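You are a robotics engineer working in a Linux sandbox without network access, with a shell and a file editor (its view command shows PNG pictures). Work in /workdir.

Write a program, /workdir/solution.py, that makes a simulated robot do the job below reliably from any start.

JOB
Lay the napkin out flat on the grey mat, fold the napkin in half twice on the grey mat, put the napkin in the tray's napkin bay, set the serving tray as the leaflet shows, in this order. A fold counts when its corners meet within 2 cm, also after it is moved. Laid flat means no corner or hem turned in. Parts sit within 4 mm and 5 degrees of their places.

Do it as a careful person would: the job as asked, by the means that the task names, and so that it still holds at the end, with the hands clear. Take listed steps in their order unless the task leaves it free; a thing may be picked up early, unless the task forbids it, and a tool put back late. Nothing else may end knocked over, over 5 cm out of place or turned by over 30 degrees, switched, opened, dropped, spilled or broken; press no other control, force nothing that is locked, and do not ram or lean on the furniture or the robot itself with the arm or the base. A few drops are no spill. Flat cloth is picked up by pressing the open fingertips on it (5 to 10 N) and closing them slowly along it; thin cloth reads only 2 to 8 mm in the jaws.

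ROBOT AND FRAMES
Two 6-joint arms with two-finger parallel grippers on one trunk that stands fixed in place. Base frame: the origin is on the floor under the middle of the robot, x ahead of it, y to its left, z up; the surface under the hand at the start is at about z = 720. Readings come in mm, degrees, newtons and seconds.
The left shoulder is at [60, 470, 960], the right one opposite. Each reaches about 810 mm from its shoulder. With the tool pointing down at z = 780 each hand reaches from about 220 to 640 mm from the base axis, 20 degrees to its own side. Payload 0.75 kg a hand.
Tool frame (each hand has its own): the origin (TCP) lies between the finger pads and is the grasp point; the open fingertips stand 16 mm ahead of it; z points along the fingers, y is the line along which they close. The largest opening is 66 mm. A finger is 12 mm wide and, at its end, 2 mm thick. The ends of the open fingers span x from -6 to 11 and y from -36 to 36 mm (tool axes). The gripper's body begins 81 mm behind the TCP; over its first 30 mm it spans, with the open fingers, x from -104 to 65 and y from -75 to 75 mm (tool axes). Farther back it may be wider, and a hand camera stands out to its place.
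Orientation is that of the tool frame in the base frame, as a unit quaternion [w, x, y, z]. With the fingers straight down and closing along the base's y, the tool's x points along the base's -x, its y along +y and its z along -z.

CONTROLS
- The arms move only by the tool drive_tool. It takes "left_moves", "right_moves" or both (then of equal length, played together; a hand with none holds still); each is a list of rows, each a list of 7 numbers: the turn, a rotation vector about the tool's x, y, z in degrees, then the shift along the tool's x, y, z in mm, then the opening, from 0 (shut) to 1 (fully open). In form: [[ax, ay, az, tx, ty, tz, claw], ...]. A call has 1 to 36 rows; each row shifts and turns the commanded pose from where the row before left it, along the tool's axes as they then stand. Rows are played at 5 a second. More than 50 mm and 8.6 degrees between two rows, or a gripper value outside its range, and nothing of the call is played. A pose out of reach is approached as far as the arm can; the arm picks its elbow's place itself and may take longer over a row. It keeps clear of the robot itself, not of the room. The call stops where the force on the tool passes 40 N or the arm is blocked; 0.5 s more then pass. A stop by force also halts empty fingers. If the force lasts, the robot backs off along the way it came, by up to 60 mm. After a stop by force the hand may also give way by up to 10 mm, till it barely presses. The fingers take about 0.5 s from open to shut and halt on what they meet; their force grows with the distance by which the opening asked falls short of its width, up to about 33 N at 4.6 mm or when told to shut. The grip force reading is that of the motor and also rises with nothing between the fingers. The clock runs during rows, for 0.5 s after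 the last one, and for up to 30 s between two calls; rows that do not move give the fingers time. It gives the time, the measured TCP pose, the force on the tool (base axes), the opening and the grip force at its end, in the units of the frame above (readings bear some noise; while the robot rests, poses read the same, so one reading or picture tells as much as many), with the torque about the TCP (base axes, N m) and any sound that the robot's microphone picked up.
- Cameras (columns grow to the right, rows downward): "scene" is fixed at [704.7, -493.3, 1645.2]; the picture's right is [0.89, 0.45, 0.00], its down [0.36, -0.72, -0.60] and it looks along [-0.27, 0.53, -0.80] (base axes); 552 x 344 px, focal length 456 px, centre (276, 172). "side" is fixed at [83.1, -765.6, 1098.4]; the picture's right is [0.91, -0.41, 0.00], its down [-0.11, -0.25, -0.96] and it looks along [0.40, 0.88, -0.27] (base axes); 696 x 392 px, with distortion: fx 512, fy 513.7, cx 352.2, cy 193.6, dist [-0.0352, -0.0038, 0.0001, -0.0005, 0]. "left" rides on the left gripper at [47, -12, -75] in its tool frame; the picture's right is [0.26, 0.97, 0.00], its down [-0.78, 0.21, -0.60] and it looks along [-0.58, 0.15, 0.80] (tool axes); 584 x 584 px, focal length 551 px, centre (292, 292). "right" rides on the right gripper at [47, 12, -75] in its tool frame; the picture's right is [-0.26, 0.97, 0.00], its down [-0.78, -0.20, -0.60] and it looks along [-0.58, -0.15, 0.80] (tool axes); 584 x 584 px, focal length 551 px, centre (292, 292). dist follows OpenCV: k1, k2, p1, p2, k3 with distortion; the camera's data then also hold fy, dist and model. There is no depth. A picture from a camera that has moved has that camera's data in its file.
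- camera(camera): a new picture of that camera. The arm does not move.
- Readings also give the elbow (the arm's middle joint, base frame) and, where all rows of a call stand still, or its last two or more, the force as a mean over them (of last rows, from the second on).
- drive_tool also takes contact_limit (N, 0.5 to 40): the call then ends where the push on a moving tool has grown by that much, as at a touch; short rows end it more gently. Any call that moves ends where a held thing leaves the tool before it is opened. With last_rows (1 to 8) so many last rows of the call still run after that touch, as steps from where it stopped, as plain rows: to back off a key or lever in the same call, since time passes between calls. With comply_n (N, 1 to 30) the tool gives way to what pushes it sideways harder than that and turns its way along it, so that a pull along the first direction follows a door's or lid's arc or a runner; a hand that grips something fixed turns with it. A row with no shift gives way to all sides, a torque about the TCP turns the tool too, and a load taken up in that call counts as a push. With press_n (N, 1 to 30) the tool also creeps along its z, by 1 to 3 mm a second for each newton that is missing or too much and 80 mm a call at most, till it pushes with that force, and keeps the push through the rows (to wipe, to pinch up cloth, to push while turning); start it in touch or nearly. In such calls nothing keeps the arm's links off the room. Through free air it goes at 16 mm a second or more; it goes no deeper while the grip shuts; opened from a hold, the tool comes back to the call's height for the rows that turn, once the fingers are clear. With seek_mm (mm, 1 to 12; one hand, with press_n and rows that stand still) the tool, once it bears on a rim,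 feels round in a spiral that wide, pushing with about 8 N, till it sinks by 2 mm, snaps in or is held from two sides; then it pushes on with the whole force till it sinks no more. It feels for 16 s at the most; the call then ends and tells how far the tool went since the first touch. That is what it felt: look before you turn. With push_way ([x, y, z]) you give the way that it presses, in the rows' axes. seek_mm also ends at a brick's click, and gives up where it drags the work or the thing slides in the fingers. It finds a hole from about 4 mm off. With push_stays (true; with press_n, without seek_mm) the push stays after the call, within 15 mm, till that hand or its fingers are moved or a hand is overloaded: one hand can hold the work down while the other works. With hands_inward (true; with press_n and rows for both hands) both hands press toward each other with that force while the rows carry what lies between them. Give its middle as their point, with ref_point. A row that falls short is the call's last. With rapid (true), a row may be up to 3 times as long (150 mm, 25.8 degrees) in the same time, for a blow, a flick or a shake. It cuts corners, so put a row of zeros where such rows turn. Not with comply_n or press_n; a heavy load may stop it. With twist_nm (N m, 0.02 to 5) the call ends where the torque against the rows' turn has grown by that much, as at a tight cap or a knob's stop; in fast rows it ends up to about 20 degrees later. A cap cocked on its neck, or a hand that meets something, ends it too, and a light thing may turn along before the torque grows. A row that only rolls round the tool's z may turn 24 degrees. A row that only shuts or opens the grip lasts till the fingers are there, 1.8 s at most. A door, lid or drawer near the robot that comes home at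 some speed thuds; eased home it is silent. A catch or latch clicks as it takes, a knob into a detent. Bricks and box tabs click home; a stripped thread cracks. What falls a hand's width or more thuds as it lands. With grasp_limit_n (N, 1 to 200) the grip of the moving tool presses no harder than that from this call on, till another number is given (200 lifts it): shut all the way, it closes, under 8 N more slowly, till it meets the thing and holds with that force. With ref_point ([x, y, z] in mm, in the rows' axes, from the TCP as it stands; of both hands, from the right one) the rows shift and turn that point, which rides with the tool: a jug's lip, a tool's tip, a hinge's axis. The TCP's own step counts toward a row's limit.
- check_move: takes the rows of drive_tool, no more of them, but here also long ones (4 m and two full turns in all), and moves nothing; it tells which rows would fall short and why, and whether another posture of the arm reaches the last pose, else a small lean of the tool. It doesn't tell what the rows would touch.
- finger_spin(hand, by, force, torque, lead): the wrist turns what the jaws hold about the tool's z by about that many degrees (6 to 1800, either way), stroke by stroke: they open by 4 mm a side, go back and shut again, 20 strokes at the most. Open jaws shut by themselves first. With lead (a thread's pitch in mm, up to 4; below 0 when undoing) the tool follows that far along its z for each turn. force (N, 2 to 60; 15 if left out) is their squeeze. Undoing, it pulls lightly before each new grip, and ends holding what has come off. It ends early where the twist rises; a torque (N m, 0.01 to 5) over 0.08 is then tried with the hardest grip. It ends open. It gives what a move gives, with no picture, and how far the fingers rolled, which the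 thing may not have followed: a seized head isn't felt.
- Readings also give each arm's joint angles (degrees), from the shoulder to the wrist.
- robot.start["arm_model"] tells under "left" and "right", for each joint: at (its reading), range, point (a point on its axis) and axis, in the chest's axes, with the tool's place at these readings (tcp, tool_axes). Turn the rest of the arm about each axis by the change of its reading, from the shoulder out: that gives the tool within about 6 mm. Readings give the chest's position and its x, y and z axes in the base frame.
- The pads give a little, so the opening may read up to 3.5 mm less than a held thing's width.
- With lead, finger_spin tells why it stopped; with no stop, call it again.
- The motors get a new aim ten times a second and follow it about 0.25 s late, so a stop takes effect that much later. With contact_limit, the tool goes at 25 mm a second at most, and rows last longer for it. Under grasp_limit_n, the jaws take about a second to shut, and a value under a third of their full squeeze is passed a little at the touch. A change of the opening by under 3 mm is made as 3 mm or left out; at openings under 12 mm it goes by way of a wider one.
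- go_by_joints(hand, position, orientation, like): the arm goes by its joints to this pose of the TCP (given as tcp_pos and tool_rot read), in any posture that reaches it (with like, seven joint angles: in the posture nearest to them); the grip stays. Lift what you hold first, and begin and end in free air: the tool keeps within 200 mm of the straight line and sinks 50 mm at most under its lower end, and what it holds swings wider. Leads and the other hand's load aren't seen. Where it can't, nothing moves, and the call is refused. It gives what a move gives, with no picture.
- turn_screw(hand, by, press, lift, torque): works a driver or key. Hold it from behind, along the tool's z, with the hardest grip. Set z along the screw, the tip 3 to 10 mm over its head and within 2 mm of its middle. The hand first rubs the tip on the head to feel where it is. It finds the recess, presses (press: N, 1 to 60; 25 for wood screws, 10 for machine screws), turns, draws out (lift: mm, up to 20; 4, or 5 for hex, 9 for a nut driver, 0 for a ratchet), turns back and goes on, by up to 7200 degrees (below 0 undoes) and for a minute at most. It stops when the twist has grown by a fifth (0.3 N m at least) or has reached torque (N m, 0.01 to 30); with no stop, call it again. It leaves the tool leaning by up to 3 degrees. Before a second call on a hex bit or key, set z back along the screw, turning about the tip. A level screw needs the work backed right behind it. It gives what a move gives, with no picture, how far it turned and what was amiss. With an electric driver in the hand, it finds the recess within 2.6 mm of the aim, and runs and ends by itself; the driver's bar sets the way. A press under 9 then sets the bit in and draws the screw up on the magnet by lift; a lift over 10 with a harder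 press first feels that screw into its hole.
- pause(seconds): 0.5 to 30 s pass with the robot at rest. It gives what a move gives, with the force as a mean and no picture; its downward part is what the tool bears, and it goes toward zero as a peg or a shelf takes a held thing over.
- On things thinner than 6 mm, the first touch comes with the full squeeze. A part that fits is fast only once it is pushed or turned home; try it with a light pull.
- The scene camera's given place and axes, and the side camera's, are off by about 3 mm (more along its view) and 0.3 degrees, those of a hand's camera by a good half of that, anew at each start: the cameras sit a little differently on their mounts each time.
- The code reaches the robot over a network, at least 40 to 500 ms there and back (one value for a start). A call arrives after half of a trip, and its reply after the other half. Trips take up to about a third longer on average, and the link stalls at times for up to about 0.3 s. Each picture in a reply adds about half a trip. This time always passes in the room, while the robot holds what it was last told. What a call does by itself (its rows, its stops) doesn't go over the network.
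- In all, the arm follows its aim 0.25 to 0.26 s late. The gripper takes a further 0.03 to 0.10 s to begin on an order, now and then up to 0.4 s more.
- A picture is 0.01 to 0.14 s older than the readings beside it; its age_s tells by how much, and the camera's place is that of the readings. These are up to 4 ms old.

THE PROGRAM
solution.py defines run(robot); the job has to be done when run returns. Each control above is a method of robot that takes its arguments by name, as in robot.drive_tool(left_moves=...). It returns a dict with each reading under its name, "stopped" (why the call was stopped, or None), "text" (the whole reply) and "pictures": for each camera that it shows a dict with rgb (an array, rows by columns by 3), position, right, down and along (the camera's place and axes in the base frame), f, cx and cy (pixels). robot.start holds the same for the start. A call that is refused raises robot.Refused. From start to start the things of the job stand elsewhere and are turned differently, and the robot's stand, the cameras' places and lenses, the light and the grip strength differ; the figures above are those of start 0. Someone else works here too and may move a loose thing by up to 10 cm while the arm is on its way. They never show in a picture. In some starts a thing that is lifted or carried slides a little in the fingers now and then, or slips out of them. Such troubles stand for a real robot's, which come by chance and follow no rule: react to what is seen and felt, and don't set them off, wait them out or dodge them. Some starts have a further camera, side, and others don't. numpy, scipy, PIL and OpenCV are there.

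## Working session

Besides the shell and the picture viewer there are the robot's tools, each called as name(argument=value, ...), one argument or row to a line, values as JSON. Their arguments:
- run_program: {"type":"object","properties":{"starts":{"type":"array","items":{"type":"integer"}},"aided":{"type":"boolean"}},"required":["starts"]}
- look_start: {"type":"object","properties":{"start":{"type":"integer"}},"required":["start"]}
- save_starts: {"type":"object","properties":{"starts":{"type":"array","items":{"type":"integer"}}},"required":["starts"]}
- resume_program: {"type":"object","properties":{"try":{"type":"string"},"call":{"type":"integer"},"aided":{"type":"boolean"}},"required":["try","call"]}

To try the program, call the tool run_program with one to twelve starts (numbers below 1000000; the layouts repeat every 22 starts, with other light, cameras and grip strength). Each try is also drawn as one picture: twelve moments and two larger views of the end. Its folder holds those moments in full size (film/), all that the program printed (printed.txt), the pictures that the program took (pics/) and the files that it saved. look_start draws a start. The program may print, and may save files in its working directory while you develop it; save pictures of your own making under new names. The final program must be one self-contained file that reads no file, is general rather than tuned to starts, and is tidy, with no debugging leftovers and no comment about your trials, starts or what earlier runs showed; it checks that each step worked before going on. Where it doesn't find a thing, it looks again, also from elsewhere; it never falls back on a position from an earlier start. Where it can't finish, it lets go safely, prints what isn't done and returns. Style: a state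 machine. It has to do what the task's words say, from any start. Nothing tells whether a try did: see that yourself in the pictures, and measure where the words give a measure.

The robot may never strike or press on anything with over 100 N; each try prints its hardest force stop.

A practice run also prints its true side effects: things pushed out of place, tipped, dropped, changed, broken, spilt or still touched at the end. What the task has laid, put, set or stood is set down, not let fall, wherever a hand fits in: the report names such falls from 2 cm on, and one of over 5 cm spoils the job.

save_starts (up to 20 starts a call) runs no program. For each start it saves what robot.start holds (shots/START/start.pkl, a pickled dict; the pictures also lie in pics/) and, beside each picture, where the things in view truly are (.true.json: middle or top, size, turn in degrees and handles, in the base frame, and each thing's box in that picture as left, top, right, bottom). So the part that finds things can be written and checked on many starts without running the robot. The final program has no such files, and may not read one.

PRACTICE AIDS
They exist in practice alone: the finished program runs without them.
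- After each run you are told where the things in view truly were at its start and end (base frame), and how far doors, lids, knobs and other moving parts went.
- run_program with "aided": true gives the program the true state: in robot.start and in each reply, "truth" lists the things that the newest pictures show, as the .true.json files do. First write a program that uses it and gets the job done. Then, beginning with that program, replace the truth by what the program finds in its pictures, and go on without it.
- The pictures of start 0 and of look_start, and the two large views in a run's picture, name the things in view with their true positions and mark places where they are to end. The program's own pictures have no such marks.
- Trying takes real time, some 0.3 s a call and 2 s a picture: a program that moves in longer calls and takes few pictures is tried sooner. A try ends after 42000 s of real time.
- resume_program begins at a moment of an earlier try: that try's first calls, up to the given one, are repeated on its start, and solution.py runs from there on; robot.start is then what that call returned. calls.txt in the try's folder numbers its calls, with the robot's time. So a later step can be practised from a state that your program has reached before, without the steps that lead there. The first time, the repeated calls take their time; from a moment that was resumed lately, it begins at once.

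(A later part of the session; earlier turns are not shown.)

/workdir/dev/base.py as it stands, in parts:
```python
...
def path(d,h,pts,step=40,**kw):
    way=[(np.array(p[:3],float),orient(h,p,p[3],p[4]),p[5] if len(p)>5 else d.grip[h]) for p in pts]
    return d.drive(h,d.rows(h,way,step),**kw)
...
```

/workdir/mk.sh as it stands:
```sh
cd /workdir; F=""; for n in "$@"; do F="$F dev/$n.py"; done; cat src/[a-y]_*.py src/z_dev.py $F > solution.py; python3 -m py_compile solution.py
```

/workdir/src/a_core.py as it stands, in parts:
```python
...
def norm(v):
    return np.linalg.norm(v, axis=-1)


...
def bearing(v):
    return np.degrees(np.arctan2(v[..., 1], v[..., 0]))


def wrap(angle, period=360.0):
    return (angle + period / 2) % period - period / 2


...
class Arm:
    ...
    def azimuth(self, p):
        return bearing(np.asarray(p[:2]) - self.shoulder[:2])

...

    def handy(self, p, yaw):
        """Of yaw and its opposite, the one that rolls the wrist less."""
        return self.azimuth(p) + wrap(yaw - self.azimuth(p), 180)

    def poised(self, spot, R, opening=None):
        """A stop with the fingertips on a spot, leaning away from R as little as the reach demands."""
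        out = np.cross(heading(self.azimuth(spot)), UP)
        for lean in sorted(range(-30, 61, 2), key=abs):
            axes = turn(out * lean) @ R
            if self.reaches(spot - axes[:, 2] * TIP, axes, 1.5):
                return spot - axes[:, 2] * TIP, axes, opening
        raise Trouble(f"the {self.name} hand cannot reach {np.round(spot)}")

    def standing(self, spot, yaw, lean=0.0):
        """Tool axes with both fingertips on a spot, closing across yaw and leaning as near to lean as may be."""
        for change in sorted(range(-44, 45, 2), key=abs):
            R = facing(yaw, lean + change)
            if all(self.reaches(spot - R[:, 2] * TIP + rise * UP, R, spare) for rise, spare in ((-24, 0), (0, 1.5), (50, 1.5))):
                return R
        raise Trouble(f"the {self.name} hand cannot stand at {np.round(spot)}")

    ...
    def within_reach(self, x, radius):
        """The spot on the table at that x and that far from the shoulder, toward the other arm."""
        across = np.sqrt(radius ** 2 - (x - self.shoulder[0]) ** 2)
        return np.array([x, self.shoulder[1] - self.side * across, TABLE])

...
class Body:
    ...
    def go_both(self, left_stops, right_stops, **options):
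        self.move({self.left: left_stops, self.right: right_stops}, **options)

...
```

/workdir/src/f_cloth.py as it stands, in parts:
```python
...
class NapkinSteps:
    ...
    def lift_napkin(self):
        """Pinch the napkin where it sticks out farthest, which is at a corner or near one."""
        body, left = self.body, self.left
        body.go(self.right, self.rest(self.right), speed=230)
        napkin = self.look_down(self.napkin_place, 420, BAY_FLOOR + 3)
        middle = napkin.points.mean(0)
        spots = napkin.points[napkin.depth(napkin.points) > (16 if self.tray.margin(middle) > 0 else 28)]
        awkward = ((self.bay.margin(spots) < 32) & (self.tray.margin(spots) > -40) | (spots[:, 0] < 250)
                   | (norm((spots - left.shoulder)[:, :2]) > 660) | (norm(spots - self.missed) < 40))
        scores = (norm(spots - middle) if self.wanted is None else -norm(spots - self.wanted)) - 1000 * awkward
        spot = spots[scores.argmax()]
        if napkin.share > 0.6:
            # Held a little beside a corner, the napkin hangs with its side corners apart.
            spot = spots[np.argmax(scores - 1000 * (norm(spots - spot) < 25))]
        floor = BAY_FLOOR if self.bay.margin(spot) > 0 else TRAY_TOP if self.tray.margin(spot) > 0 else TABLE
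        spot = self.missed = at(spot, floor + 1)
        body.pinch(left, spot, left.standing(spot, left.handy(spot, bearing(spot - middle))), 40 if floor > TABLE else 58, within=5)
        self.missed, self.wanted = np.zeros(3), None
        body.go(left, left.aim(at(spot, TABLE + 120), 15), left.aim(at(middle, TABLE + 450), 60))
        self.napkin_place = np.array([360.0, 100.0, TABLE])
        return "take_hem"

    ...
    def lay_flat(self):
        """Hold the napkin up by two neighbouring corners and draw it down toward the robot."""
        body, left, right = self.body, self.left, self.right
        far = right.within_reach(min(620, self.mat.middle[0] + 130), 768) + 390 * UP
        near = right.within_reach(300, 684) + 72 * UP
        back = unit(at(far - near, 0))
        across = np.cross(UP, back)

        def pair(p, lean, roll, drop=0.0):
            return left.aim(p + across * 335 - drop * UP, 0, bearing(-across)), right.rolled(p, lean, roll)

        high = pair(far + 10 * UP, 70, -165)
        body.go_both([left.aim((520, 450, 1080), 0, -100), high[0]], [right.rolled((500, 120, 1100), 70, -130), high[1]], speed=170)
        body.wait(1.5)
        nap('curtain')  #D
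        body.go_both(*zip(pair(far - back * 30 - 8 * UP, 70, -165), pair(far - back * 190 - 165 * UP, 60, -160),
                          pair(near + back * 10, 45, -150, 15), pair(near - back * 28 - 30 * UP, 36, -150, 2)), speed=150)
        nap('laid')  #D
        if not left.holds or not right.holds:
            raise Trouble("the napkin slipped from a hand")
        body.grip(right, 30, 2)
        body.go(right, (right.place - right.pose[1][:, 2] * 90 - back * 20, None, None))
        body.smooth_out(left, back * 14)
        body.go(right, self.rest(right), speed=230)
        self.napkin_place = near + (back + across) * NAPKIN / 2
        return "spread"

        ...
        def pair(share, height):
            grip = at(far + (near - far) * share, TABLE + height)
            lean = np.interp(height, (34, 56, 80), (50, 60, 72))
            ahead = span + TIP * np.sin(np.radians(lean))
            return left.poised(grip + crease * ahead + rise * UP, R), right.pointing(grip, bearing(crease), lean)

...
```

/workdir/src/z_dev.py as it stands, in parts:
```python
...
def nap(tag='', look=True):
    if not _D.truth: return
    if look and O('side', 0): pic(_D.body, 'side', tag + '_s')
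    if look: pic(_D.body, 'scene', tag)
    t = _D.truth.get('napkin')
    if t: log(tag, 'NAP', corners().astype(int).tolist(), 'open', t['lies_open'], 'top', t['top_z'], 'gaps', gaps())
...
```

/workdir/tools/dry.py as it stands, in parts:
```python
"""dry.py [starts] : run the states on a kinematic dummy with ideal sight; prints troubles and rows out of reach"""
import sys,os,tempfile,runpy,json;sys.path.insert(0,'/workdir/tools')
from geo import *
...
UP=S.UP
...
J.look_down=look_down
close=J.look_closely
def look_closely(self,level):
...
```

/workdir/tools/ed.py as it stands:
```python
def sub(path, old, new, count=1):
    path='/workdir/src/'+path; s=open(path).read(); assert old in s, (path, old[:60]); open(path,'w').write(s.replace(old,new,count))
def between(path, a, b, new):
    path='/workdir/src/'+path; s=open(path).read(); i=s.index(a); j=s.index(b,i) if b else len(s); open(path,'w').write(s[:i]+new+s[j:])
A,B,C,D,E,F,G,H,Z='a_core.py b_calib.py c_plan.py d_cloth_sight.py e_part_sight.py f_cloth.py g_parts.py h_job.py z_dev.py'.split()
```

```bash
cd /workdir; cat > /tmp/e.py <<'EOF'
import sys;sys.path.insert(0,'/workdir/tools')
from ed import *
sub(F,'''        far = right.within_reach(min(620, self.mat.middle[0] + 130), 768) + 390 * UP
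        near = right.within_reach(300, 684) + 72 * UP
''','''        far, near = right.within_reach(min(645, self.mat.middle[0] + 150), 768), right.within_reach(312, 686)
''')
sub(F,"high = pair(far + 10 * UP, 70, -165)","high = pair(far + 400 * UP, 70, -165)")
between(F,"        body.go_both(*zip(pair(far - back * 30","        nap('laid')",'''        body.go_both(*zip(pair(far - back * 22 + 370 * UP, 70, -165), pair((far + near) / 2 + 200 * UP, 60, -160),
                          pair(near + back * 52 + 72 * UP, 48, -150, 15), pair(near + 42 * UP, 40, -150, 2)), speed=150)
''')
sub(F,"left.standing(spot, left.handy(spot, bearing(spot - middle)))","left.standing(spot, left.handy(spot, bearing(spot - middle), 50))")
between(A,"    def handy(","    def poised",'''    def handy(self, p, yaw, most=90.0):
        """Of yaw and its opposite, the one that rolls the wrist less, and by no more than most."""
        return self.azimuth(p) + np.clip(wrap(yaw - self.azimuth(p), 180), -most, most)

''')
sub(F,"> 660) | (norm(spots - self.missed)","> 650) | (norm(spots - self.missed)")
EOF
python3 /tmp/e.py; sh mk.sh main; time python3 tools/dry.py "range(22)" '{"until":"find_parts"}' 2>&1 | cut -c1-170
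```

```text
start 0
    lift_napkin body low left 742 [271.8  74.1 729.8]
    hand_over_hem arms near  10 [402.3 197.6 831.9] [397.7 173.4 807.1]
    fold_first body low right 742 [368.5 173.2 777.8]
    time 288
start 1
    hand_over_hem arms near  10 [479.5 152.1 831.9] [472.7 128.2 806.3]
    fold_first body low right 742 [368.5 173.4 777.8]
    take_end body low left 742 [460.8 216.5 736.6]
    stow body low left 742 [477.  413.3 736.3]
    time 341
start 2
    hand_over_hem arms near  10 [478.2 153.  831.9] [472.4 129.5 806.2]
    fold_first body low right 742 [368.5 173.4 777.8]
    time 282
start 3
    hand_over_hem arms near  10 [530.3 115.1 831.9] [523.1  91.8 806.2]
    fold_first body low right 742 [368.5 173.5 777.8]
    take_end body low left 741 [454.9 182.2 735.7]
    stow body low left 741 [471.  379.2 735.5]
    time 424
start 4
    hand_over_hem arms near  10 [546.9 100.  831.9] [538.8  76.9 806.3]
    fold_first body low right 742 [368.5 173.5 777.9]
    take_end body low left 741 [453.9 186.2 735.8]
    stow body low left 741 [483.9 381.3 735.5]
    time 371
start 5
    hand_over_hem arms near  10 [506.2 133.3 831.9] [499.1 109.5 806.3]
    fold_first body low right 742 [368.5 173.6 777.8]
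    time 350
start 6
    hand_over_hem arms near  10 [507.1 133.  831.9] [500.2 109.8 806.1]
    fold_first body low right 742 [368.5 173.4 777.8]
    time 282
start 7
    hand_over_hem arms near  10 [496.5 140.6 831.9] [490.1 117.3 806.2]
    fold_first body low right 742 [368.5 173.4 777.8]
    time 339
start 8
    hand_over_hem arms near  10 [446.6 174.3 831.9] [441.3 150.  806.3]
    fold_first body low right 742 [368.5 173.4 777.8]
    time 291
start 9
    hand_over_hem arms near  10 [521.2 121.  831.9] [513.8  97.8 806.2]
    fold_first body low right 742 [368.5 173.5 777.8]
    time 343
start 10
    hand_over_hem arms near  10 [430.9 182.2 831.9] [425.8 157.8 806.3]
    fold_first body low right 742 [368.5 173.5 777.8]
    time 290
start 11
    hand_over_hem arms near  10 [512.  129.4 831.9] [504.4 106.6 806.1]
    fold_first body low right 742 [368.5 173.5 777.9]
    time 343
start 12
    hand_over_hem arms near  10 [519.1 123.3 831.9] [511.2 100.4 806.1]
    fold_first body low right 742 [368.5 173.4 777.9]
    take_end body low left 740 [453.  170.8 735.2]
    stow body low left 742 [478.4 360.5 736.4]
    time 370
start 13
    hand_over_hem arms near  10 [534.1 112.1 831.9] [527.2  88.8 806.3]
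    fold_first body low right 742 [368.5 173.5 777.8]
    take_end body low left 741 [483.2 237.2 736. ]
    stow body low left 741 [480.2 434.8 735.8]
    time 342
start 14
    hand_over_hem arms near  10 [509.6 131.3 831.9] [501.8 108.6 806. ]
    fold_first body low right 742 [367.6 173.6 777.2]
    time 285
start 15
    hand_over_hem arms near  10 [502.4 137.3 831.9] [494.7 114.7 806. ]
    fold_first body low right 742 [367.6 173.8 777.2]
    take_end body low left 741 [505.5 296.4 736.5]
    stow body low left 742 [461.6 489.1 736.4]
    time 341
start 16
    hand_over_hem arms near  10 [458.6 166.4 831.9] [452.7 143.1 806. ]
    fold_first body low right 742 [367.5 173.8 777.2]
    take_end body low left 740 [495.4 234.3 735.2]
    stow body low left 742 [486.8 425.4 736.4]
    time 298
start 17
    hand_over_hem arms near  10 [437.7 179.7 831.9] [432.1 155.7 806.2]
    fold_first body low right 742 [368.5 173.4 777.8]
    time 342
start 18
    hand_over_hem arms near  10 [412.1 194.3 831.9] [407.  170.5 806.1]
    fold_first body low right 742 [368.5 173.3 777.8]
    time 293
start 19
    hand_over_hem arms near  10 [497.4 139.8 831.9] [490.6 116.6 806.1]
    fold_first body low right 742 [368.5 173.6 777.8]
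    time 346
start 20
    hand_over_hem arms near  10 [498.9 139.4 831.9] [492.2 116.3 806.1]
    fold_first body low right 742 [368.5 173.4 777.8]
    take_end body low left 741 [459.9 201.5 736.2]
    stow body low left 741 [468.  398.9 736. ]
    time 282
start 21
    hand_over_hem arms near  10 [482.5 151.5 831.9] [475.6 128.6 806. ]
    fold_first body low right 742 [367.5 173.9 777.2]
    time 344
real	1m44.740s
user	1m52.452s
sys	0m1.248s
```

```bash
cd /workdir; cat src/e_part_sight.py src/g_parts.py
```

```text
# ------------------------------------------------ seeing the parts and wells

class Shape:
    """An upright round thing of convex pieces, each a list of (radius, height).

    Rims are circles that show whole from above; bands show only at the front.
    """

    def __init__(self, *pieces, rims=(), bands=()):
        self.pieces, self.rims, self.bands = pieces, rims, bands
        self.profile = np.concatenate(pieces or [bands]).astype(float)
        self.radius, self.height = self.profile.max(0)

    @property
    def label(self):
        return Shape(bands=self.bands)

    @staticmethod
    def circle(radius, height, first=0.0, last=360.0):
        return np.array([heading(angle) * radius + height * UP for angle in np.linspace(first, last, 40)])

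    def edges(self, view, foot):
        """Points on the edges that a view shows of it, and the way across them in the picture."""
        curves, hulls, front = [], [], bearing(view.eye - foot)
        for piece in self.pieces:
            rings = np.concatenate([self.circle(*point) for point in piece])
            hull = cv2.convexHull(view.project(foot + rings).astype(np.float32), returnPoints=False).ravel()
            hull = rings[[*hull, hull[0]]]
            run = np.concatenate([[0], np.cumsum(norm(np.diff(hull, axis=0)))])
            curves.append(np.column_stack([np.interp(np.linspace(0, run[-1], 90), run, column) for column in hull.T]))
            hulls.append(view.project(foot + hull).astype(np.float32))
        shown = [cv2.pointPolygonTest(hulls[k - 1], pixel, True) < 2 for k, curve in enumerate(curves) for pixel in view.project(foot + curve)]
        curves += [self.circle(*rim) for rim in self.rims if foot[2] + rim[1] < view.eye[2] - 15]
        curves += [self.circle(*band, front - 70, front + 70)[::2] for band in self.bands]
        along = np.concatenate([np.gradient(view.project(foot + curve), axis=0) for curve in curves])
        shown += [True] * (len(along) - len(shown))
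        return np.concatenate(curves)[shown], unit(along[shown, ::-1] * [1, -1])

    def best(self, view, feet, step):
        """Of feet about a step apart, the one at which the view shows its edges best, and the share of them that shows."""
        middle, free = feet.mean(0), view.free()
        blur = max(1.0, 0.55 * step * view.focal[0] / norm(middle + self.height * UP - view.eye))
        smooth = cv2.GaussianBlur(np.log(view.rgb.astype(np.float32) + 25), (0, 0), blur)
        slopes = np.stack(np.gradient(smooth, axis=(1, 0)), -1) * blur * free[..., None, None]
        points, across = self.edges(view, middle)
        pixels = view.project(feet[:, None] + points).astype(np.float32)
        slope = [cv2.remap(slopes[..., axis].copy(), pixels, None, cv2.INTER_LINEAR) * across[:, axis, None] for axis in (0, 1)]
        strength = norm(slope[0] + slope[1])
        best = np.argmax((strength / (strength + 0.12)).sum(1))
        seen = sample(free, pixels[best], 0) > 0
        return feet[best], np.sum(strength[best] > 0.03) / max(seen.sum(), 0.5 * len(seen))

    def fit(self, view, foot, span=12.0, level=False):
        """Where it stands, up to span from foot, and the share of its edges that the view shows there."""
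        for step, count, depths in ((2.0, int(span / 2), 0), (0.9, 3, 3), (0.35, 3, 3), (0.35, 1, 2))[:2 if level else 4]:
            depths = 0 if level else depths
            shifts = np.mgrid[-count:count + 1, -count:count + 1, -depths:depths + 1].reshape(3, -1).T
            ray = unit(foot + self.profile[:, 1].mean() * UP - view.eye)
            foot, share = self.best(view, foot + step * shifts @ np.array([[1, 0, 0], [0, 1, 0], 2.5 * ray]), step)
        return foot, share

    def agree(self, views, foot):
        """Where the nearest views that have all of it in sight put it on the table, and how much of it they show."""
        bounds = foot + np.concatenate([self.circle(radius + 4, height) for radius, height in self.profile])
        views = [view for view in views if sample(view.free(), view.project(bounds), 0).mean() > 0.9]
        fits = [self.fit(view, foot, 6 + 0.18 * self.height, level=True) for view in sorted(views, key=lambda view: norm(view.eye - foot))[:2]]
        feet, shares = zip(*fits or [(foot, 0)])
        return np.mean(feet, 0), np.mean(shares) - 0.03 * norm(feet[0] - feet[-1]) - 0.1 * (len(fits) < 2)


POT = Shape([(21, 0), (22, 2), (22, 46)], rims=[(22, 46), (17.8, 46)], bands=[(22, 37), (22, 17)])
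CRUET = Shape([(21, 0), (22, 2), (22, 58), (12, 76)], [(12, 72), (12, 95)], rims=[(12, 95), (8, 95)], bands=[(22, 40), (22, 16)])
LID = Shape([(21.8, 7.2), (21.8, 9), (20.5, 10.3)])
STOPPER = Shape([(11.3, 11.7), (11.3, 22.5), (9, 25.5)])
WELL = Shape([(23.6, 14)])
SECTIONS = {POT: (44, 15, 22), CRUET: (52, 0, 21), LID: (11, 0, 21), STOPPER: (20, 0, 11)}  # height and radii of solid colour


def likeness(view, colour):
    """How much each pixel looks that colour, from 0 to 1."""
    rgb = balanced(view)
    r, g, b = np.moveaxis(rgb / (rgb.sum(-1, keepdims=True) + 20), -1, 0)
    if colour == "black":
        light = rgb.mean(-1) / np.percentile(rgb.mean(-1), 80)
        return np.clip((0.62 - light) / 0.2, 0, 1) * np.clip((0.14 - np.ptp([r, g, b], axis=0)) / 0.06, 0, 1)
    tint = dict(yellow=(np.minimum(g, r) - b - 0.08) / 0.12, blue=(b - g - 0.04) / 0.09, green=(g - np.maximum(r, b) - 0.02) / 0.08)
    return np.clip(tint[colour], 0, 1)


def find_standing(views, colour, shape, level, allowed):
    """The best places, among the allowed ones, for a thing of that colour and shape to stand on that level."""
    height, inner, outer = SECTIONS[shape]
    points = plan(level + height)
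    shown = np.array([view.shows(likeness(view, colour), points) for view in views])
    evidence = np.nansum(shown, 0) / (np.isfinite(shown).sum(0) + 0.3)
    radii = norm(np.moveaxis(np.mgrid[-18:19, -18:19], 0, -1)) * CELL
    inside, around = (radii >= inner) & (radii <= outer), (radii > outer + 3) & (radii < outer + 10)
    scores = cv2.filter2D(evidence, -1, inside / inside.sum() - 1.3 * around / around.sum())
    scores[~allowed(points, level)] = -1
    found = []
    for _ in range(3):
        cell = np.unravel_index(scores.argmax(), scores.shape)
        found.append((scores[cell], at(points[cell], level)))
        scores[norm(points - points[cell]) < 40] = -1
    return found


# --------------------------------------------------------- setting the tray

WELLS_X, WELL_DEPTH = 125.0, 14.0
ABOVE_ALL = TABLE + 175


class Part:
    """A vessel that goes into the well at that y of the tray, or a cap that goes onto a vessel."""

    def __init__(self, name, colour, shape, height, grip, plug, seat):
        self.name, self.colour, self.shape, self.height, self.seat = name, colour, shape, height, seat
        self.grip, self.width = grip        # the height at which it is held, and its width there
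        self.plug, self.depth = plug        # radius and length of what goes into the seat
        self.foot, self.tried, self.seated = None, False, False

    @property
    def is_cap(self):
        return isinstance(self.seat, Part)

    def is_in(self, arm):
        return arm.opening == 0 and abs(arm.width + 1.5 - self.width) < 4

    def held_at(self, foot, R):
        """The TCP that holds it, standing at foot, close to the fingertips."""
        return foot + self.grip * UP - R[:, 2] * (TIP - 6)


def all_parts():
    """The parts in the leaflet's order: the vessels, then what closes them."""
    pots = [Part(name + " pot", colour, POT, 46, (33, 44), (22, WELL_DEPTH), y)
            for name, colour, y in (("salt", "blue", 32.2), ("oregano", "green", -32.2), ("pepper", "black", -96.6))]
    cruet = Part("oil cruet", "yellow", CRUET, 95, (50, 44), (22, WELL_DEPTH), 96.6)
    lids = [Part(pot.colour + " lid", pot.colour, LID, 25, (23, 14), (16, 7.5), pot) for pot in pots]
    return [*pots, cruet, *lids, Part("yellow stopper", "yellow", STOPPER, 26, (22.5, 22.6), (6, 11.5), cruet)]


def hand_points(opening):
    """Points on the outside of the hand, in tool axes."""
    fingers = [(x * (8 + 0.15 * back), y * (opening / 2 + thick), TIP - back) for back in (0, 15, 35, 55, 75)
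               for x in (-1, 1) for y in (-1, 1) for thick in (0, min(2 + 0.4 * back, 75 - opening / 2))]
    body = [(x, y * half, z) for x, half in ((-104, 28), (-75, 28), (-45, 75), (-5, 75), (35, 75), (65, 42))
            for y in np.linspace(-1, 1, 7) for z in (-81, -111)]
    return np.array(fingers + body)


class TraySteps:
    """The states that set the tray. Each returns the next one."""

    def room(self, points, part, beyond=None):
        """How far points keep from the table, the tray, the other parts and the leaflet, which may stand just beyond x."""
        points = points.reshape(-1, 3)
        heights = points[:, 2] - TABLE
        gaps = [heights, np.maximum(-self.tray.margin(points), heights - 20), np.maximum(-self.bay.margin(points), heights - 28)]
        if beyond is not None:
            gaps.append(max(beyond + 44, 600) + 0.25 * heights - points[:, 0])
        for other in self.parts:
            if other is not part and other.foot is not None:
                radii = np.where(points[:, 2] > other.foot[2] + 76, 12, other.shape.radius)
                gaps.append(np.maximum(norm((points - other.foot)[:, :2]) - radii, points[:, 2] - other.foot[2] - other.height))
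        return np.min(gaps)

    def nearest_arm(self, spot):
        return min(self.body.arms, key=lambda arm: norm(spot - arm.shoulder))

    def park(self, arm):
        stop = arm.aim((300, 440 * arm.side, 1060), 20, opening=JAW)
        if norm(arm.place - stop[0]) > 40:
            self.travel(arm, stop)

    def travel(self, arm, stop):
        """Take the empty hand over everything to a stop."""
        p, R, _ = stop
        above = [(at(arm.place, ABOVE_ALL), None, None)] if arm.place[2] < ABOVE_ALL - 15 else []
        if p[2] < ABOVE_ALL - 15:
            above.append((at(p, ABOVE_ALL), arm.nearest_attitude(at(p, ABOVE_ALL), *arm.stance(p, R)), stop[2]))
        self.body.go(arm, *above, stop, speed=230)

    def look_closely(self, arm, spot):
        out = heading(arm.azimuth(spot))
        for distance, slant in ((distance, slant) for distance in (175, 240, 320) for slant in range(33, 66, 4)):
            stop = arm.sighting(spot + distance * (turn(np.cross(out, UP) * slant) @ UP), spot, bearing(out))
            if stop and self.room(stop[0] + hand_points(JAW) @ stop[1].T, None, spot[0]) > 12:
                self.park(self.body.other(arm))
                self.travel(arm, stop)
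                _D.tag = 'inspect!'  #D
                return self.body.view(arm)
        raise Trouble(f"the {arm.name} camera cannot look at {np.round(spot)}")

    def see_tray(self):
        """Find the tray anew; the parts that sit in it have gone along with it."""
        views, before = [], self.tray
        for arm in self.body.arms:
            self.park(self.body.other(arm))
            for x in (-60, 60):
                self.travel(arm, arm.overlooking(before.place(x, 0), 520))
                _D.tag = 'tray!'  #D
                views.append(self.body.view(arm))
        self.tray = find_tray(views)
        log('   tray', self.tray.middle - before.middle, self.tray.yaw - before.yaw)  #D
        for part in self.parts:
            if part.seated:
                part.foot = self.tray.place(*before.own(part.foot), part.foot[2])

    def find_parts(self):
        """Look over the table beside the tray for the parts that are not in it yet."""
        self.see_tray()
        for part in self.parts:
            if part.tried and not part.seated and (not part.is_cap or part.seat.seated):
                self.verify(part)
        right, views, edge = self.right, [], self.tray.middle[1] - 135
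        spots = [(320, -60), (540, -40), (560, -160), (420, -220), (320, -160), (430, 20), (480, -300), (400, 300), (280, 80), (540, 150)]
        self.park(self.left)
        for count, (x, y) in enumerate(spots, 1):
            self.travel(right, right.overlooking(np.array([x, edge + y, TABLE]), 450))
            _D.tag = 'parts!'  #D
            views.append(self.body.view(right))
            if count in (5, 7, 10):
                missing = self.place_parts(views, (TABLE, TRAY_TOP, BAY_FLOOR + 6) if count == 10 else (TABLE,))
                if not missing:
                    return "choose_way"
        raise Trouble(f"the {missing[0].name} is not seen standing anywhere")

    def place_parts(self, views, levels):
        """Give each loose part its place by the views; returns those that they do not show."""
        loose = [part for part in self.parts if not part.seated]
        taken = [part.foot for part in self.parts if part.seated]

        def allowed(points, level):
            on = self.tray.margin(points) < -8 if level == TABLE else self.tray.margin(points) > 0
            return np.all([on] + [norm((points - foot)[..., :2]) > 31 for foot in taken], 0)

        for part in sorted(loose, key=lambda part: (CRUET, LID, POT, STOPPER).index(part.shape)):
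            found = [(*part.shape.agree(views, foot), score) for level in levels
                     for score, foot in find_standing(views, part.colour, part.shape, level, allowed) if score > 0.3]
            foot, share, _ = max(found, key=lambda option: option[1] + option[2], default=(None, 0, 0))
            log('   found', part.name, [f'{f[1]:.2f}/{f[2]:.2f}' for f in found], off(part, foot))  #D
            part.foot = foot if share > 0.6 else None
            taken += [foot] if share > 0.6 else []
        return [part for part in loose if part.foot is None]

    def home(self, part):
        """Where its foot is when it sits in its place."""
        if part.is_cap:
            return part.seat.foot + (part.seat.height - part.depth) * UP
        return self.tray.place(WELLS_X, part.seat, TRAY_TOP - part.depth)

    def stances(self, arm, part, foot):
        """For each lean at which the hand can be at the part standing at foot: the cost and roll of its best way."""
        found, hand = {}, hand_points(min(part.width + 18, JAW) if foot[2] < TABLE + 4 else part.width + 9)
        for lean in range(-35, 56, 5) if norm((foot - arm.shoulder)[:2]) < 775 else ():
            for roll in sorted(range(-160, 161, 20), key=abs):
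                if lean in found and found[lean][0] < 0.15 * abs(roll):
                    break
                R = facing(arm.azimuth(foot) + roll, lean)
                p = part.held_at(foot, R)
                if arm.reaches(p, R, 1.3) and arm.reaches(p - R[:, 2] * 55, R) and arm.reaches(p - 8 * UP, R, 0.3):
                    room = self.room(np.array([p + hand @ R.T - R[:, 2] * back for back in (0, 28, 55)]), part, foot[0])
                    cost = 0.15 * abs(roll) + 2 * max(0, 12 - room)
                    if room > 1 and (lean not in found or cost < found[lean][0]):
                        found[lean] = cost, roll
        return found

    def carrying(self, arm, part, goal, lean, rolls):
        """Feet and tool axes that carry the part upright, and as low as is safe, to above a goal; or None."""
        shares = np.linspace(0, 1, 3 + int(max(abs(rolls[1] - rolls[0]) / 20, norm(goal - part.foot) / 40)))
        hand, base = hand_points(part.width), Shape.circle(part.shape.radius, 0)[::4]
        for rise in (36, 46, 64, 86, 112, 135):
            feet = np.array([part.foot + (goal - part.foot) * share for share in shares])
            feet[:, 2] = np.maximum(TABLE + rise, np.interp(shares, (0, 0.5, 1), (part.foot[2] + 28, TABLE, goal[2] + part.depth + 20)))
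            way = [(foot, facing(arm.azimuth(foot) + rolls[0] + (rolls[1] - rolls[0]) * share, lean)) for foot, share in zip(feet, shares)]
            if all(arm.reaches(part.held_at(foot, R), R) and self.room(foot + base, part) > 13
                   and self.room(part.held_at(foot, R) + hand @ R.T, part) > 13 for foot, R in way):
                return way
        return None

    def best_move(self, part, goal):
        """The arm and the way for it to carry the part to a goal, or None."""
        options = []
        for arm in self.body.arms:
            first = self.stances(arm, part, part.foot)
            last = self.stances(arm, part, goal) if first else {}
            options += [(first[lean][0] + last[lean][0] + 0.4 * abs(lean - 15), arm, lean, (first[lean][1], last[lean][1]))
                        for lean in first if lean in last]
        for cost, arm, lean, rolls in sorted(options, key=lambda option: option[0]):
            way = self.carrying(arm, part, goal, lean, rolls)
            if way:
                _D.move = ('   move', part.name, arm.name, 'lean', lean, 'rolls', rolls, 'cost', round(cost), 'rise', round(way[1][0][2] - TABLE), 'to', goal)  #D
                return arm, way
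        return None

    def choose_way(self):
        """Plan the next part's move: into its place, or first to a free spot from where a hand can take it there."""
        part = self.part = next((part for part in self.parts if not part.seated), None)
        if not part:
            return "check_tray"
        foot, home = part.foot, self.home(part)
        self.goal, self.move = home, norm((foot - home)[:2]) > 40 and self.best_move(part, home)
        if self.move:
            return "aim_at_seat"
        setter = self.nearest_arm(home)
        spots = np.array([[x, self.tray.middle[1] + y, TABLE] for x in range(270, 520, 30) for y in range(-330, 331, 15)])
        spots = [spot for spot in spots if self.room(spot + UP * 15 + Shape.circle(44, 0), part) > 14]
        spots.sort(key=lambda spot: max(norm(spot - setter.shoulder), 560) + max(norm(spot - self.right.shoulder), 600) + 0.15 * norm(spot - foot))
        for spot in spots[:40:2]:
            part.foot = spot
            onward = self.best_move(part, home)
            part.foot = foot
            self.goal, self.move = spot, onward and self.best_move(part, spot)
            if self.move:
                return "take_part"
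        raise Trouble(f"no hand can bring the {part.name} to its place")

    def aim_at_seat(self):
        """Measure the well or the vessel that the part goes into, with the hand that will set it."""
        part, arm = self.part, self.move[0]
        shape, foot = (part.seat.shape, part.seat.foot) if part.is_cap else (WELL, self.goal)
        found, share = shape.fit(self.look_closely(arm, foot + shape.height * UP), foot, 16)
        log('   seat', arm.name, found - foot, round(share, 2))  #D
        if share < 0.7 or abs(found[2] - foot[2]) > 7:
            if part.is_cap:
                part.seat.seated = False
            raise Trouble(f"the place for the {part.name} is not where it was")
        self.goal = self.goal + found - foot
        return "take_part"

    def take_part(self):
        body, part, (arm, way) = self.body, self.part, self.move
        R, opening = way[0][1], min(part.width + 18, JAW)
        log(*getattr(_D, 'move', ''))  #D
        self.park(body.other(arm))
        self.travel(arm, (part.held_at(part.foot, R) - R[:, 2] * 55, R, JAW))
        _D.tag = 'part!'  #D
        foot, share = part.shape.fit(body.view(arm), part.foot, 16)
        log('   part', foot - part.foot, round(share, 2), off(part, foot))  #D
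        if share < 0.65 or abs(foot[2] - part.foot[2]) > 8:
            raise Trouble(f"the {part.name} is not where it was")
        part.foot, p = foot, part.held_at(foot, R)
        body.go(arm, (p - R[:, 2] * 32, R, opening), speed=90)
        for backs in ((26, 20, 14), (9, 4, 0)):
            body.trace(arm, [(p - R[:, 2] * back, R) for back in backs])
        body.grip(arm, part.width + 6)
        body.grip(arm, 0, 2)
        p, R = arm.pose
        self.in_hand, self.upright = (foot - p) @ R * [1, 0, 1], UP @ R
        log('   grasp w', arm.width, 'in hand', (part.foot - p) @ R, 'want', (part.foot - part.held_at(part.foot, R)) @ R)  #D
        _D.tag = 'held!'; body.view(arm)  #D
        if not part.is_in(arm):
            self.release()
            raise Trouble(f"the fingers did not get the {part.name}")
        return "carry_part"

    def carry_part(self):
        """Carry the part to above its goal, and see there how it sits in the fingers."""
        body, part, (arm, way) = self.body, self.part, self.move
        feet = [at(arm.place + arm.pose[1] @ self.in_hand, way[0][0][2])] + [foot for foot, _ in way[1:-1]] + [at(self.goal, way[-1][0][2])]
        axes = [turn_between(R @ self.upright, UP) @ R for _, R in way]
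        body.go(arm, *[(foot - R @ self.in_hand, R, None) for foot, R in zip(feet, axes)], speed=130)
        if not part.is_in(arm):
            raise Trouble(f"the {part.name} slipped from the hand")
        p, R = arm.pose
        _D.tag = 'carried!'  #D
        foot, share = part.shape.fit(body.view(arm), p + R @ self.in_hand, 8)
        log('   carried fit', (foot - p) @ R - self.in_hand, round(share, 2), 'true', off(part, foot), _D.truth.get(part.name, {}).get('tilt'), 'w', arm.width)  #D
        if share > 0.62:
            self.in_hand = (foot - p) @ R
        return "seat_part" if norm((self.goal - self.home(part))[:2]) < 25 else "stand_part"

    def entering(self, R, tilt, aside):
        """Poses that dip the lowest edge of the tilted part into its seat, slide it to the wall and right it there."""
        part, poses = self.part, []
        low = -unit(np.cross(R[:, 1], UP))
        dip, slide = part.plug * np.sin(np.radians(tilt)), tilt * part.plug / 55
        keys = np.array([(tilt, -slide, 0), (tilt, -slide, 1.5 * dip), (tilt, 0.9 * slide, 2 * dip),
                         (0, 0.7 * slide, 2.6 * dip), (0, 0.4 * slide, part.depth if tilt else 6)])
        for angle, shift, sunk in np.concatenate([np.linspace(a, b, 5)[1:] for a, b in zip(keys, keys[1:])][-4 if tilt else -1:]):
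            tilted = turn(R[:, 1] * -angle)
            edge = self.goal + aside + (part.depth - sunk) * UP + low * (part.plug + shift)
            poses.append((edge - tilted @ (low * part.plug + R @ self.in_hand), tilted @ R))
        return poses

    def release(self):
        body, arm = self.body, self.move[0]
        body.grip(arm, min(self.part.width + 9, JAW), 2)
        body.go(arm, (arm.place - arm.pose[1][:, 2] * 55, arm.pose[1], None), speed=100)

    def seat_part(self):
        """Lower the part into its seat, push it home and let go."""
        body, part, (arm, way) = self.body, self.part, self.move
        R, step = turn_between(way[-1][1] @ self.upright, UP) @ way[-1][1], 2.5 if part.is_cap else 4.0
        part.tried = True
        for aside in ((0, 0), (0, 0), (1, 0), (-1, 0), (0, 1), (0, -1)):
            body.lower(arm, self.entering(R, 0 if part.is_cap else 10, step * np.array([*aside, 0])))
            body.push(arm, (4,))
            above = (arm.place + arm.pose[1] @ self.in_hand - self.goal)[2]
            log('      above', round(above, 1))  #D
            if not part.is_in(arm):
                raise Trouble(f"the {part.name} slipped from the hand")
            if above < (part.depth - 2.5 if part.is_cap else 6):
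                body.push(arm, (10, 17, 25) if part.is_cap else (8,))
                self.release()
                return "check_part"
            body.go(arm, (arm.place + 20 * UP, arm.pose[1], None), speed=80)
        raise Trouble(f"the {part.name} does not go into its place")

    def stand_part(self):
        """Stand the part on the table."""
        body, part, (arm, way) = self.body, self.part, self.move
        R = turn_between(way[-1][1] @ self.upright, UP) @ way[-1][1]
        body.lower(arm, [(self.goal + rise * UP - R @ self.in_hand, R) for rise in (2, 0, -2)])
        body.push(arm, (3, 5))
        part.foot = at(arm.place + arm.pose[1] @ self.in_hand, self.goal[2])
        self.release()
        return "choose_way"

    def put_back(self):
        """Take the part that would not go in back to where it stood."""
        arm, way = self.move
        self.goal, self.move = self.part.foot, (arm, way[::-1])
        self.carry_part()
        self.stand_part()
        return "find_parts"

    def verify(self, part, leeway=5.2):
        """Look whether the part stands upright at its place, and note if it is down in it."""
        home = self.home(part)
        view = self.look_closely(self.nearest_arm(home), home + part.height * UP)
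        foot, share = part.shape.fit(view, home, 14)
        proud = foot[2] - home[2] - 3
        if part.is_cap:
            below = foot - (part.seat.height - part.depth) * UP
            proud = (below - part.seat.shape.label.best(view, below - np.outer(np.arange(-3, 12, 0.5), UP), 0.9)[0])[2]
        log('   verify', part.name, foot - home, 'proud', round(proud, 1), round(share, 2), seat_error(part))  #D
        there = share > 0.65 and norm((foot - home)[:2]) < 16
        part.seated = there and proud < leeway
        part.foot = at(foot, home[2] + (0 if part.seated else proud)) if there else None
        return there

    def check_part(self):
        part = self.part
        if self.verify(part, 3.2 if part.is_cap else 5) and part.is_cap and not part.seated:
            return "press_cap"
        if not part.seated:
            raise Trouble(f"the {part.name} does not sit in its place")
        return "choose_way"

    def press_cap(self):
        """Press a cap that stands proud down with the shut fingers."""
        body, part, (arm, way) = self.body, self.part, self.move
        R = way[-1][1]
        p = part.foot + part.height * UP - R[:, 2] * (TIP - 2)
        self.park(body.other(arm))
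        self.travel(arm, (p + 30 * UP, R, 4))
        body.lower(arm, [(p + rise * UP, R) for rise in (3, 0)])
        body.push(arm, (6, 14, 22, 29))
        body.go(arm, (arm.place + 40 * UP, R, None), speed=100)
        self.verify(part)
        if not part.seated:
            raise Trouble(f"the {part.name} does not go down")
        return "choose_way"

    def check_tray(self):
        """Look once more at every cap, which shows that its vessel is in place too."""
        for cap in (part for part in self.parts if part.is_cap):
            self.verify(cap)
            if not cap.seated:
                raise Trouble(f"the {cap.name} is no longer in its place")
        for arm in self.body.arms:
            self.park(arm)
        return None
```

```bash
cd /workdir; for s in 1 8 12 18 4; do echo "### $s"; grep -n '!!' runs/176_start$s/log.txt | head -8 | cut -c1-150; done; cat dev/toss.py; cat src/b_calib.py | head -75
```

```text
### 1
27:[70] !! carry_part stopped in row 8 (right hand): the held thing left the tool; the commanded pose is now the measured one
53:[99] !! take_part the salt pot is not where it was
81:[129] !! find_parts the salt pot is not seen standing anywhere
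109:[159] !! find_parts the salt pot is not seen standing anywhere
137:[189] !! find_parts the salt pot is not seen standing anywhere
### 8
53:[107] !! take_part the oregano pot is not where it was
68:[128] !! take_part the oregano pot is not where it was
83:[150] !! take_part the oregano pot is not where it was
98:[172] !! take_part the oregano pot is not where it was
115:[197] !! take_part the oregano pot is not where it was
### 12
151:[246] !! take_part the fingers did not get the black lid
199:[318] !! check_part the yellow stopper does not sit in its place
210:[354] !! aim_at_seat the place for the yellow stopper is not where it was
221:[387] !! find_parts the oil cruet is not seen standing anywhere
232:[421] !! find_parts the oil cruet is not seen standing anywhere
### 18
78:[140] !! carry_part stopped in row 6 (left hand): the force on the tool passed its limit at 40 N (the readings are from after the stop); the comman
82:[141] !! put_back stopped in row 6 (left hand): the force on the tool passed its limit at 47 N (the readings are from after the stop); the commande
191:[302] !! check_part the black lid does not sit in its place
### 4
52:[107] !! seat_part the salt pot does not go into its place
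111:[189] !! take_part the pepper pot is not where it was
243:[375] !! check_tray the green lid is no longer in its place
252:[401] !! check_tray the green lid is no longer in its place
261:[427] !! check_tray the green lid is no longer in its place
def toss(self):
    """dev: put the heap on the mat, then set the tray"""
    b, left = self.body, self.left
    spot = at(self.mat.place(-40, 60), TABLE + 330)
    b.go(left, left.aim(spot, 20), left.aim(at(spot + [0, 60, 0], TABLE + 100), 0)); b.grip(left, JAW, 2)
    b.go(left, left.aim(at(left.place, TABLE + 300), 10))
    return 'find_parts'
Job.take_hem = toss


# ------------------------------------------------------------- calibration

def features(view):
    sift = cv2.SIFT_create(nfeatures=1200, contrastThreshold=0.012, enable_precise_upscale=True)
    points, words = sift.detectAndCompute(cv2.cvtColor(view.rgb, cv2.COLOR_RGB2GRAY), view.free())
    if len(points) < 12:
        return np.zeros((0, 3)), np.zeros((0, 128))
    return view.own_rays([p.pt for p in points]), np.sqrt(words / words.sum(1, keepdims=True))


def common_rays(a, b, seen_a, seen_b):
    """Rays of two views to the same spots, in each camera's own axes; None if there are few."""
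    if min(len(seen_a[0]), len(seen_b[0])) < 12:
        return None
    likeness = seen_a[1] @ seen_b[1].T
    best = np.argsort(-likeness, 1)[:, :2]
    index = np.arange(len(likeness))
    gaps = np.sqrt(np.maximum(2 - 2 * likeness[index[:, None], best], 0))
    rays_a, rays_b = seen_a[0], seen_b[0][best[:, 0]]
    across = unit(np.cross(rays_a @ a.axes.T, rays_b @ b.axes.T))
    good = ((gaps[:, 0] < 0.78 * gaps[:, 1]) & (likeness.argmax(0)[best[:, 0]] == index)
            & (np.abs(across @ (a.eye - b.eye)) < 60))
    rays_a, rays_b = rays_a[good], rays_b[good]
    if len(rays_a) < 12:
        return None
    _, kept = cv2.findEssentialMat(rays_a[:, :2] / rays_a[:, 2:], rays_b[:, :2] / rays_b[:, 2:], np.eye(3),
                                   cv2.RANSAC, 0.999, 1.2 / a.focal[0])
    if kept is None or kept.sum() < 12:
        return None
    kept = np.flatnonzero(kept)
    kept = kept[np.linspace(0, len(kept) - 1, min(len(kept), 60)).astype(int)]
    return rays_a[kept], rays_b[kept]


def calibrate(arms, views):
    """Fit the joint offsets and camera mounts so that rays to the same spots meet.

    Returns the median miss in pixels and, for each arm, the number of rays it was fitted to.
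    """
    seen = [features(view) for view in views]
    pairs = [(i, j, common_rays(views[i], views[j], seen[i], seen[j])) for i in range(len(views)) for j in range(i)]
    pairs = [(i, j, *rays) for i, j, rays in pairs if rays]
    if not pairs:
        return np.inf, [0, 0]
    first, second = (np.concatenate([[pair[k]] * len(pair[2]) for pair in pairs]) for k in (0, 1))
    rays_a, rays_b = (np.concatenate([pair[k] for pair in pairs]) for k in (2, 3))
    spread = np.tile([0.4, 0.4, 0.4, 3, 3, 3, 0.2, 0.2, 0.2, 1.5, 1.5, 2.5], len(arms))

    def misses(x):
        x = dict(zip(arms, x.reshape(-1, 2, 6)))
        eyes, axes = map(np.array, zip(*[view.located(*x[view.arm]) for view in views]))
        a, b = np.einsum("nij,nj->ni", axes[first], rays_a), np.einsum("nij,nj->ni", axes[second], rays_b)
        base = unit(eyes[first] - eyes[second])
        across = np.cross(base, a)
        return views[0].focal[0] * (across * b).sum(1) / np.hypot(norm(across), norm(np.cross(base, b)))

    x = np.zeros(len(spread))
    for scale in (8.0, 2.0, 0.6, 0.6):
        weights = 1 / np.sqrt(1 + (misses(x) / scale) ** 2) if x.any() else 1.0
        x = least_squares(lambda v: np.concatenate([misses(v) * weights / scale, 2 * v / spread]), x,
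                          loss="soft_l1", max_nfev=12).x
    for arm, (offsets, mount) in zip(arms, x.reshape(-1, 2, 6)):
        arm.offsets, arm.mount = offsets, mount
    for view in views:
        view.locate()
    good = np.abs(misses(x)) < 1
    owner = np.array([arms.index(view.arm) for view in views])
    return np.median(np.abs(misses(x))), [int((good & ((owner[first] == k) | (owner[second] == k))).sum())
                                          for k in range(len(arms))]
```

```bash
cd /workdir; sed -i 's/look_closely/look_at_square/g' src/f_cloth.py; sed -i 's/J.look_closely/J.look_at_square/g' tools/dry.py; sed -n 18,30p runs/176_start1/log.txt | cut -c1-170; echo ...8; sed -n 38,53p runs/176_start8/log.txt | cut -c1-170; echo ...12; sed -n 176,199p runs/176_start12/log.txt | cut -c1-170; echo ...18; sed -n 68,90p runs/176_start18/log.txt | cut -c1-170; echo ...4; sed -n 16,52p runs/176_start4/log.txt | cut -c1-170; grep -A12 -- "--- 70 " runs/176_start1/text.txt | cut -c1-200 | head -30;  grep -A14 -- "--- 140 " runs/176_start18/text.txt | cut -c1-200 | head -30
```

```text
[59] == choose_way t=112.8 real=263
[59] == aim_at_seat t=112.8 real=263
[61]    seat right [-0.   0.5 -1.9] 1.0
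[61] == take_part t=121.0 real=271
[61]    move salt pot right lean 35 rolls (0, 0) cost 13 rise 46 to [563.7  17.  726. ]
[63]    part [-2.1  1.5  0.9] 0.93 [-4.2  2.5  0.9]
[68]    grasp w 43.2 in hand [21.   1.2 36.4] want [19.1 -0.  36.9]
[69] == carry_part t=133.6 real=283
[70]    STOP drive_tool stopped in row 8 (right hand): the held thing left the tool; the commanded pose is now the measured one
[70] !! carry_part stopped in row 8 (right hand): the held thing left the tool; the commanded pose is now the measured one
[70] == recover t=137.1 real=288
[71] == find_parts t=138.8 real=290
[81]    tray [0. 0. 0.] 0.0
...8
[86]    part [-1.1 -0.7  0.6] 0.94 [-5.1 -0.7  0.6]
[91]    grasp w 43.3 in hand [16.5 -0.4 38.7] want [16.5  0.1 38.6]
[92] == carry_part t=155.7 real=297
[94]    carried fit [-0.  0.  0.] 0.95 true [-4.3 -1.7  1.2] 0 w 43.1
[94] == stand_part t=160.0 real=305
[96]       over [ 3.2  5.8 14.4]
[97]       down [ 0.4 17.7 19.4] [-6.2 -1.3 31.9]
[98]       push 3 [-3.1  5.3 -3.1] [-2.6  0.4 16.2]
[99]       push 5 [-4.1  7.4 -5.4] [-0.3  2.4 17. ]
[102] == choose_way t=171.0 real=320
[102] == aim_at_seat t=171.0 real=321
[105]    seat left [ 1.6 -1.2 -1.9] 1.0
[105] == take_part t=178.5 real=328
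[105]    move oregano pot left lean 15 rolls (0, -20) cost 18 rise 46 to [565.5 153.9 726. ]
[107]    part [-2.4 -5.7 -9.8] 0.3 [ 29.6 -37.7  -8.8]
[107] !! take_part the oregano pot is not where it was
...12
[291] == choose_way t=427.9 real=730
[291] == aim_at_seat t=427.9 real=730
[293]    seat right [5.8 1.7 1.1] 0.91
[293] == take_part t=430.5 real=733
[293]    move yellow stopper right lean 55 rolls (0, 0) cost 32 rise 135 to [630.3  37.3 809.5]
[294]    SHORT right hand row 10 (row 10: the arm can't take that pose from this posture; short by 33.0 mm and 3.0 degrees)
[296]    part [ 3.2 -0.1  1.5] 0.94 [12.3  7.9  1.5]
[301]    grasp w 21.3 in hand [16.7 -0.1 21.8] want [18.5  0.1 22.8]
[302] == carry_part t=441.8 real=745
[304]    carried fit [ 0.8  0.6 -1. ] 1.0 true [ 6.8 10.4  1.2] 2 w 21.3
[304] == seat_part t=446.7 real=753
[306]       over [0.3 0.4 1.2]
[307]       down [0.8 0.9 2.1] [2.5 2.  3. ]
[308]       push 4 [ 0.4 -0.  -1.6] [-2.7 -2.6  3.3]
[309]       above 5.8
[310]       push 10 [-0.5 -0.5 -2.5] [12.1 10.6  8.9]
[311]    SHORT right hand row 1 (row 1: joint 2 at its end (1 is at the shoulder); short by 21.0 mm and 2.0 degrees)
[311]       push 17 [-0.5 -0.6 -2.5] [10.5  9.   9. ]
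[312]    SHORT right hand row 1 (row 1: joint 2 at its end (1 is at the shoulder); short by 19.0 mm and 2.0 degrees)
[312]       push 25 [-1.3 -1.6 -2.3] [10.6 10.9 13.4]
[313]    SHORT right hand row 1 (row 1: joint 2 at its end (1 is at the shoulder); short by 9.0 mm and 2.0 degrees)
[315] == check_part t=458.9 real=782
[318]    verify yellow stopper [ -1.7 -19.   -6.9] proud -1.5 0.32 ('TRUE', array([-41. , -32. , -59.5]), 'tilt', 87, [496.0, -50.0])
[318] !! check_part the yellow stopper does not sit in its place
...18
[129]    verify pepper pot [-6.8  6.3  2. ] proud -1.0 0.98 ('TRUE', array([  0.1,  -0.6, -14. ]), 'tilt', 0, [374.0, 179.0])
[129] == choose_way t=238.5 real=425
[129] == aim_at_seat t=238.5 real=425
[131]    seat left [-8.5  5.5 -0.8] 1.0
[131] == take_part t=242.1 real=429
[131]    move oil cruet left lean 50 rolls (0, -20) cost 17 rise 86 to [490.3 294.8 726. ]
[133]    part [ 1.3 -2.4  0.7] 0.97 [7.9 2.6 1.2]
[138]    grasp w 42.9 in hand [39.2 -2.  42.7] want [38.3 -0.2 42.2]
[139] == carry_part t=255.4 real=443
[140]    STOP drive_tool stopped in row 6 (left hand): the force on the tool passed its limit at 40 N (the readings are from after the 
[140] !! carry_part stopped in row 6 (left hand): the force on the tool passed its limit at 40 N (the readings are from after the stop); the commanded pose is now the mea
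[140] == recover t=257.9 real=446
[140] == put_back t=257.9 real=446
[141]    STOP drive_tool stopped in row 6 (left hand): the force on the tool passed its limit at 47 N (the readings are from after the 
[141] !! put_back stopped in row 6 (left hand): the force on the tool passed its limit at 47 N (the readings are from after the stop); the commanded pose is now the measu
[141] == recover t=259.9 real=449
[142] == find_parts t=261.3 real=451
[151]    tray [-6.  4.  0.] 1.0
[161]    found oil cruet ['0.96/0.63'] [6.  5.5 0.5]
[161]    found blue lid ['0.97/0.90', '-0.10/0.33', '0.39/0.31'] [8.  4.4 0.5]
[161]    found green lid ['0.99/0.84', '-0.10/0.30'] [7.9 2.  0.5]
[161]    found black lid ['0.96/0.75', '0.34/0.31'] [6.1 1.1 0.5]
[161]    found yellow stopper ['0.97/0.81', '0.41/0.34'] [7.  6.5 0. ]
...4
[59]    found pepper pot ['0.97/0.79'] [0.6 0.1 0. ]
[59]    found yellow stopper ['0.90/0.68'] [ 2.  -0.9  0. ]
[59] == choose_way t=115.3 real=299
[59] == aim_at_seat t=115.3 real=299
[61]    seat right [0.4 1.1 0.6] 1.0
[61] == take_part t=122.3 real=305
[61]    move salt pot right lean 30 rolls (-20, 0) cost 14 rise 36 to [582.7 -30.7 726. ]
[63]    part [-0.4 -0.9  1.7] 0.95 [ 1.7 -0.9  1.7]
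[68]    grasp w 43.2 in hand [17.2 -0.  38.1] want [16.7 -0.1 38.5]
[69] == carry_part t=133.6 real=317
[71]    carried fit [-0.4  0.2 -0.4] 0.93 true [ 1.6 -1.1  2.2] 0 w 43.2
[71] == seat_part t=137.4 real=323
[73]       over [-1.5 -2.8 -8.7]
[74]       down [ 2.1  5.2 16.4] [-12.   -9.2  13.2]
[75]       push 4 [-0.   1.1 -0.1] [-1.7 -1.8  8.3]
[76]       above 16.7
[79]       over [-0.8 -5.  -8.9]
[80]       down [ 4.4  3.7 17.4] [-11.7 -10.1  12.2]
[81]       push 4 [0.3 0.7 0.3] [-0.5  0.5  5.7]
[82]       above 18.0
[85]       over [ 0.6 -5.4 -9.5]
[86]       down [ 4.5  3.5 18. ] [-11.5 -10.2  13.8]
[87]       push 4 [0.1 0.5 0.2] [1.3 1.3 5.4]
[88]       above 18.2
[91]       over [-2.3 -1.1 -7.5]
[92]       down [ 3.2  4.4 16.4] [-11.1  -9.2  11.8]
[93]       push 4 [0.1 0.3 0.1] [-9.1 -7.9  4.7]
[94]       above 16.6
[97]       over [ -2.2  -3.4 -10.4]
[98]       down [ 4.   2.7 17.1] [-10.3  -8.6  12.3]
[99]       push 4 [0.1 0.2 0.1] [-2.3 -2.4  7.3]
[100]       above 18.6
[103]       over [ 1.  -6.3 -8.3]
[104]       down [ 3.   6.7 17. ] [-8.5 -7.5 12.3]
[105]       push 4 [0.  0.7 0.2] [-9.6 -8.6  5.1]
[106]       above 17.2
[107] !! seat_part the salt pot does not go into its place
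--- 70 drive_tool [('right_moves', 15)]
time: 137.1
left_tcp_pos: [300.1, 435.6, 1060.4]
left_tool_rot: [0.175, 0.047, 0.983, -0.037]
left_force: [1.5, 0.4, 0.0]
left_ft_torque: [0.0, 0.0, 0.01]
left_grip_width: 65.5
left_grip_force: 0.1
left_joint angles: [5.5, -35.8, 0.0, 124.0, 3.5, 71.4, -0.6]
left_elbow: [-66.0, 482.1, 1238.1]
right_tcp_pos: [480.7, -111.1, 809.7]
right_tool_rot: [0.295, -0.336, 0.889, 0.103]
right_force: [-1.8, -0.7, -0.5]
--- 140 drive_tool [('left_moves', 23)]
time: 257.9
left_tcp_pos: [493.6, -101.2, 785.6]
left_tool_rot: [0.349, 0.435, 0.814, -0.161]
left_force: [-8.4, 12.1, 0.8]
left_ft_torque: [-0.2, -0.13, 0.01]
left_grip_width: 42.9
left_grip_force: 23.7
left_joint angles: [52.8, 64.4, 0.0, 47.1, 0.1, 23.4, -3.5]
left_elbow: [239.0, 234.0, 1036.0]
right_tcp_pos: [290.6, -446.2, 1052.0]
right_tool_rot: [0.153, -0.083, 0.985, 0.0]
right_force: [0.6, 0.2, -0.8]
right_ft_torque: [0.06, 0.02, -0.02]
right_grip_width: 66.1
```

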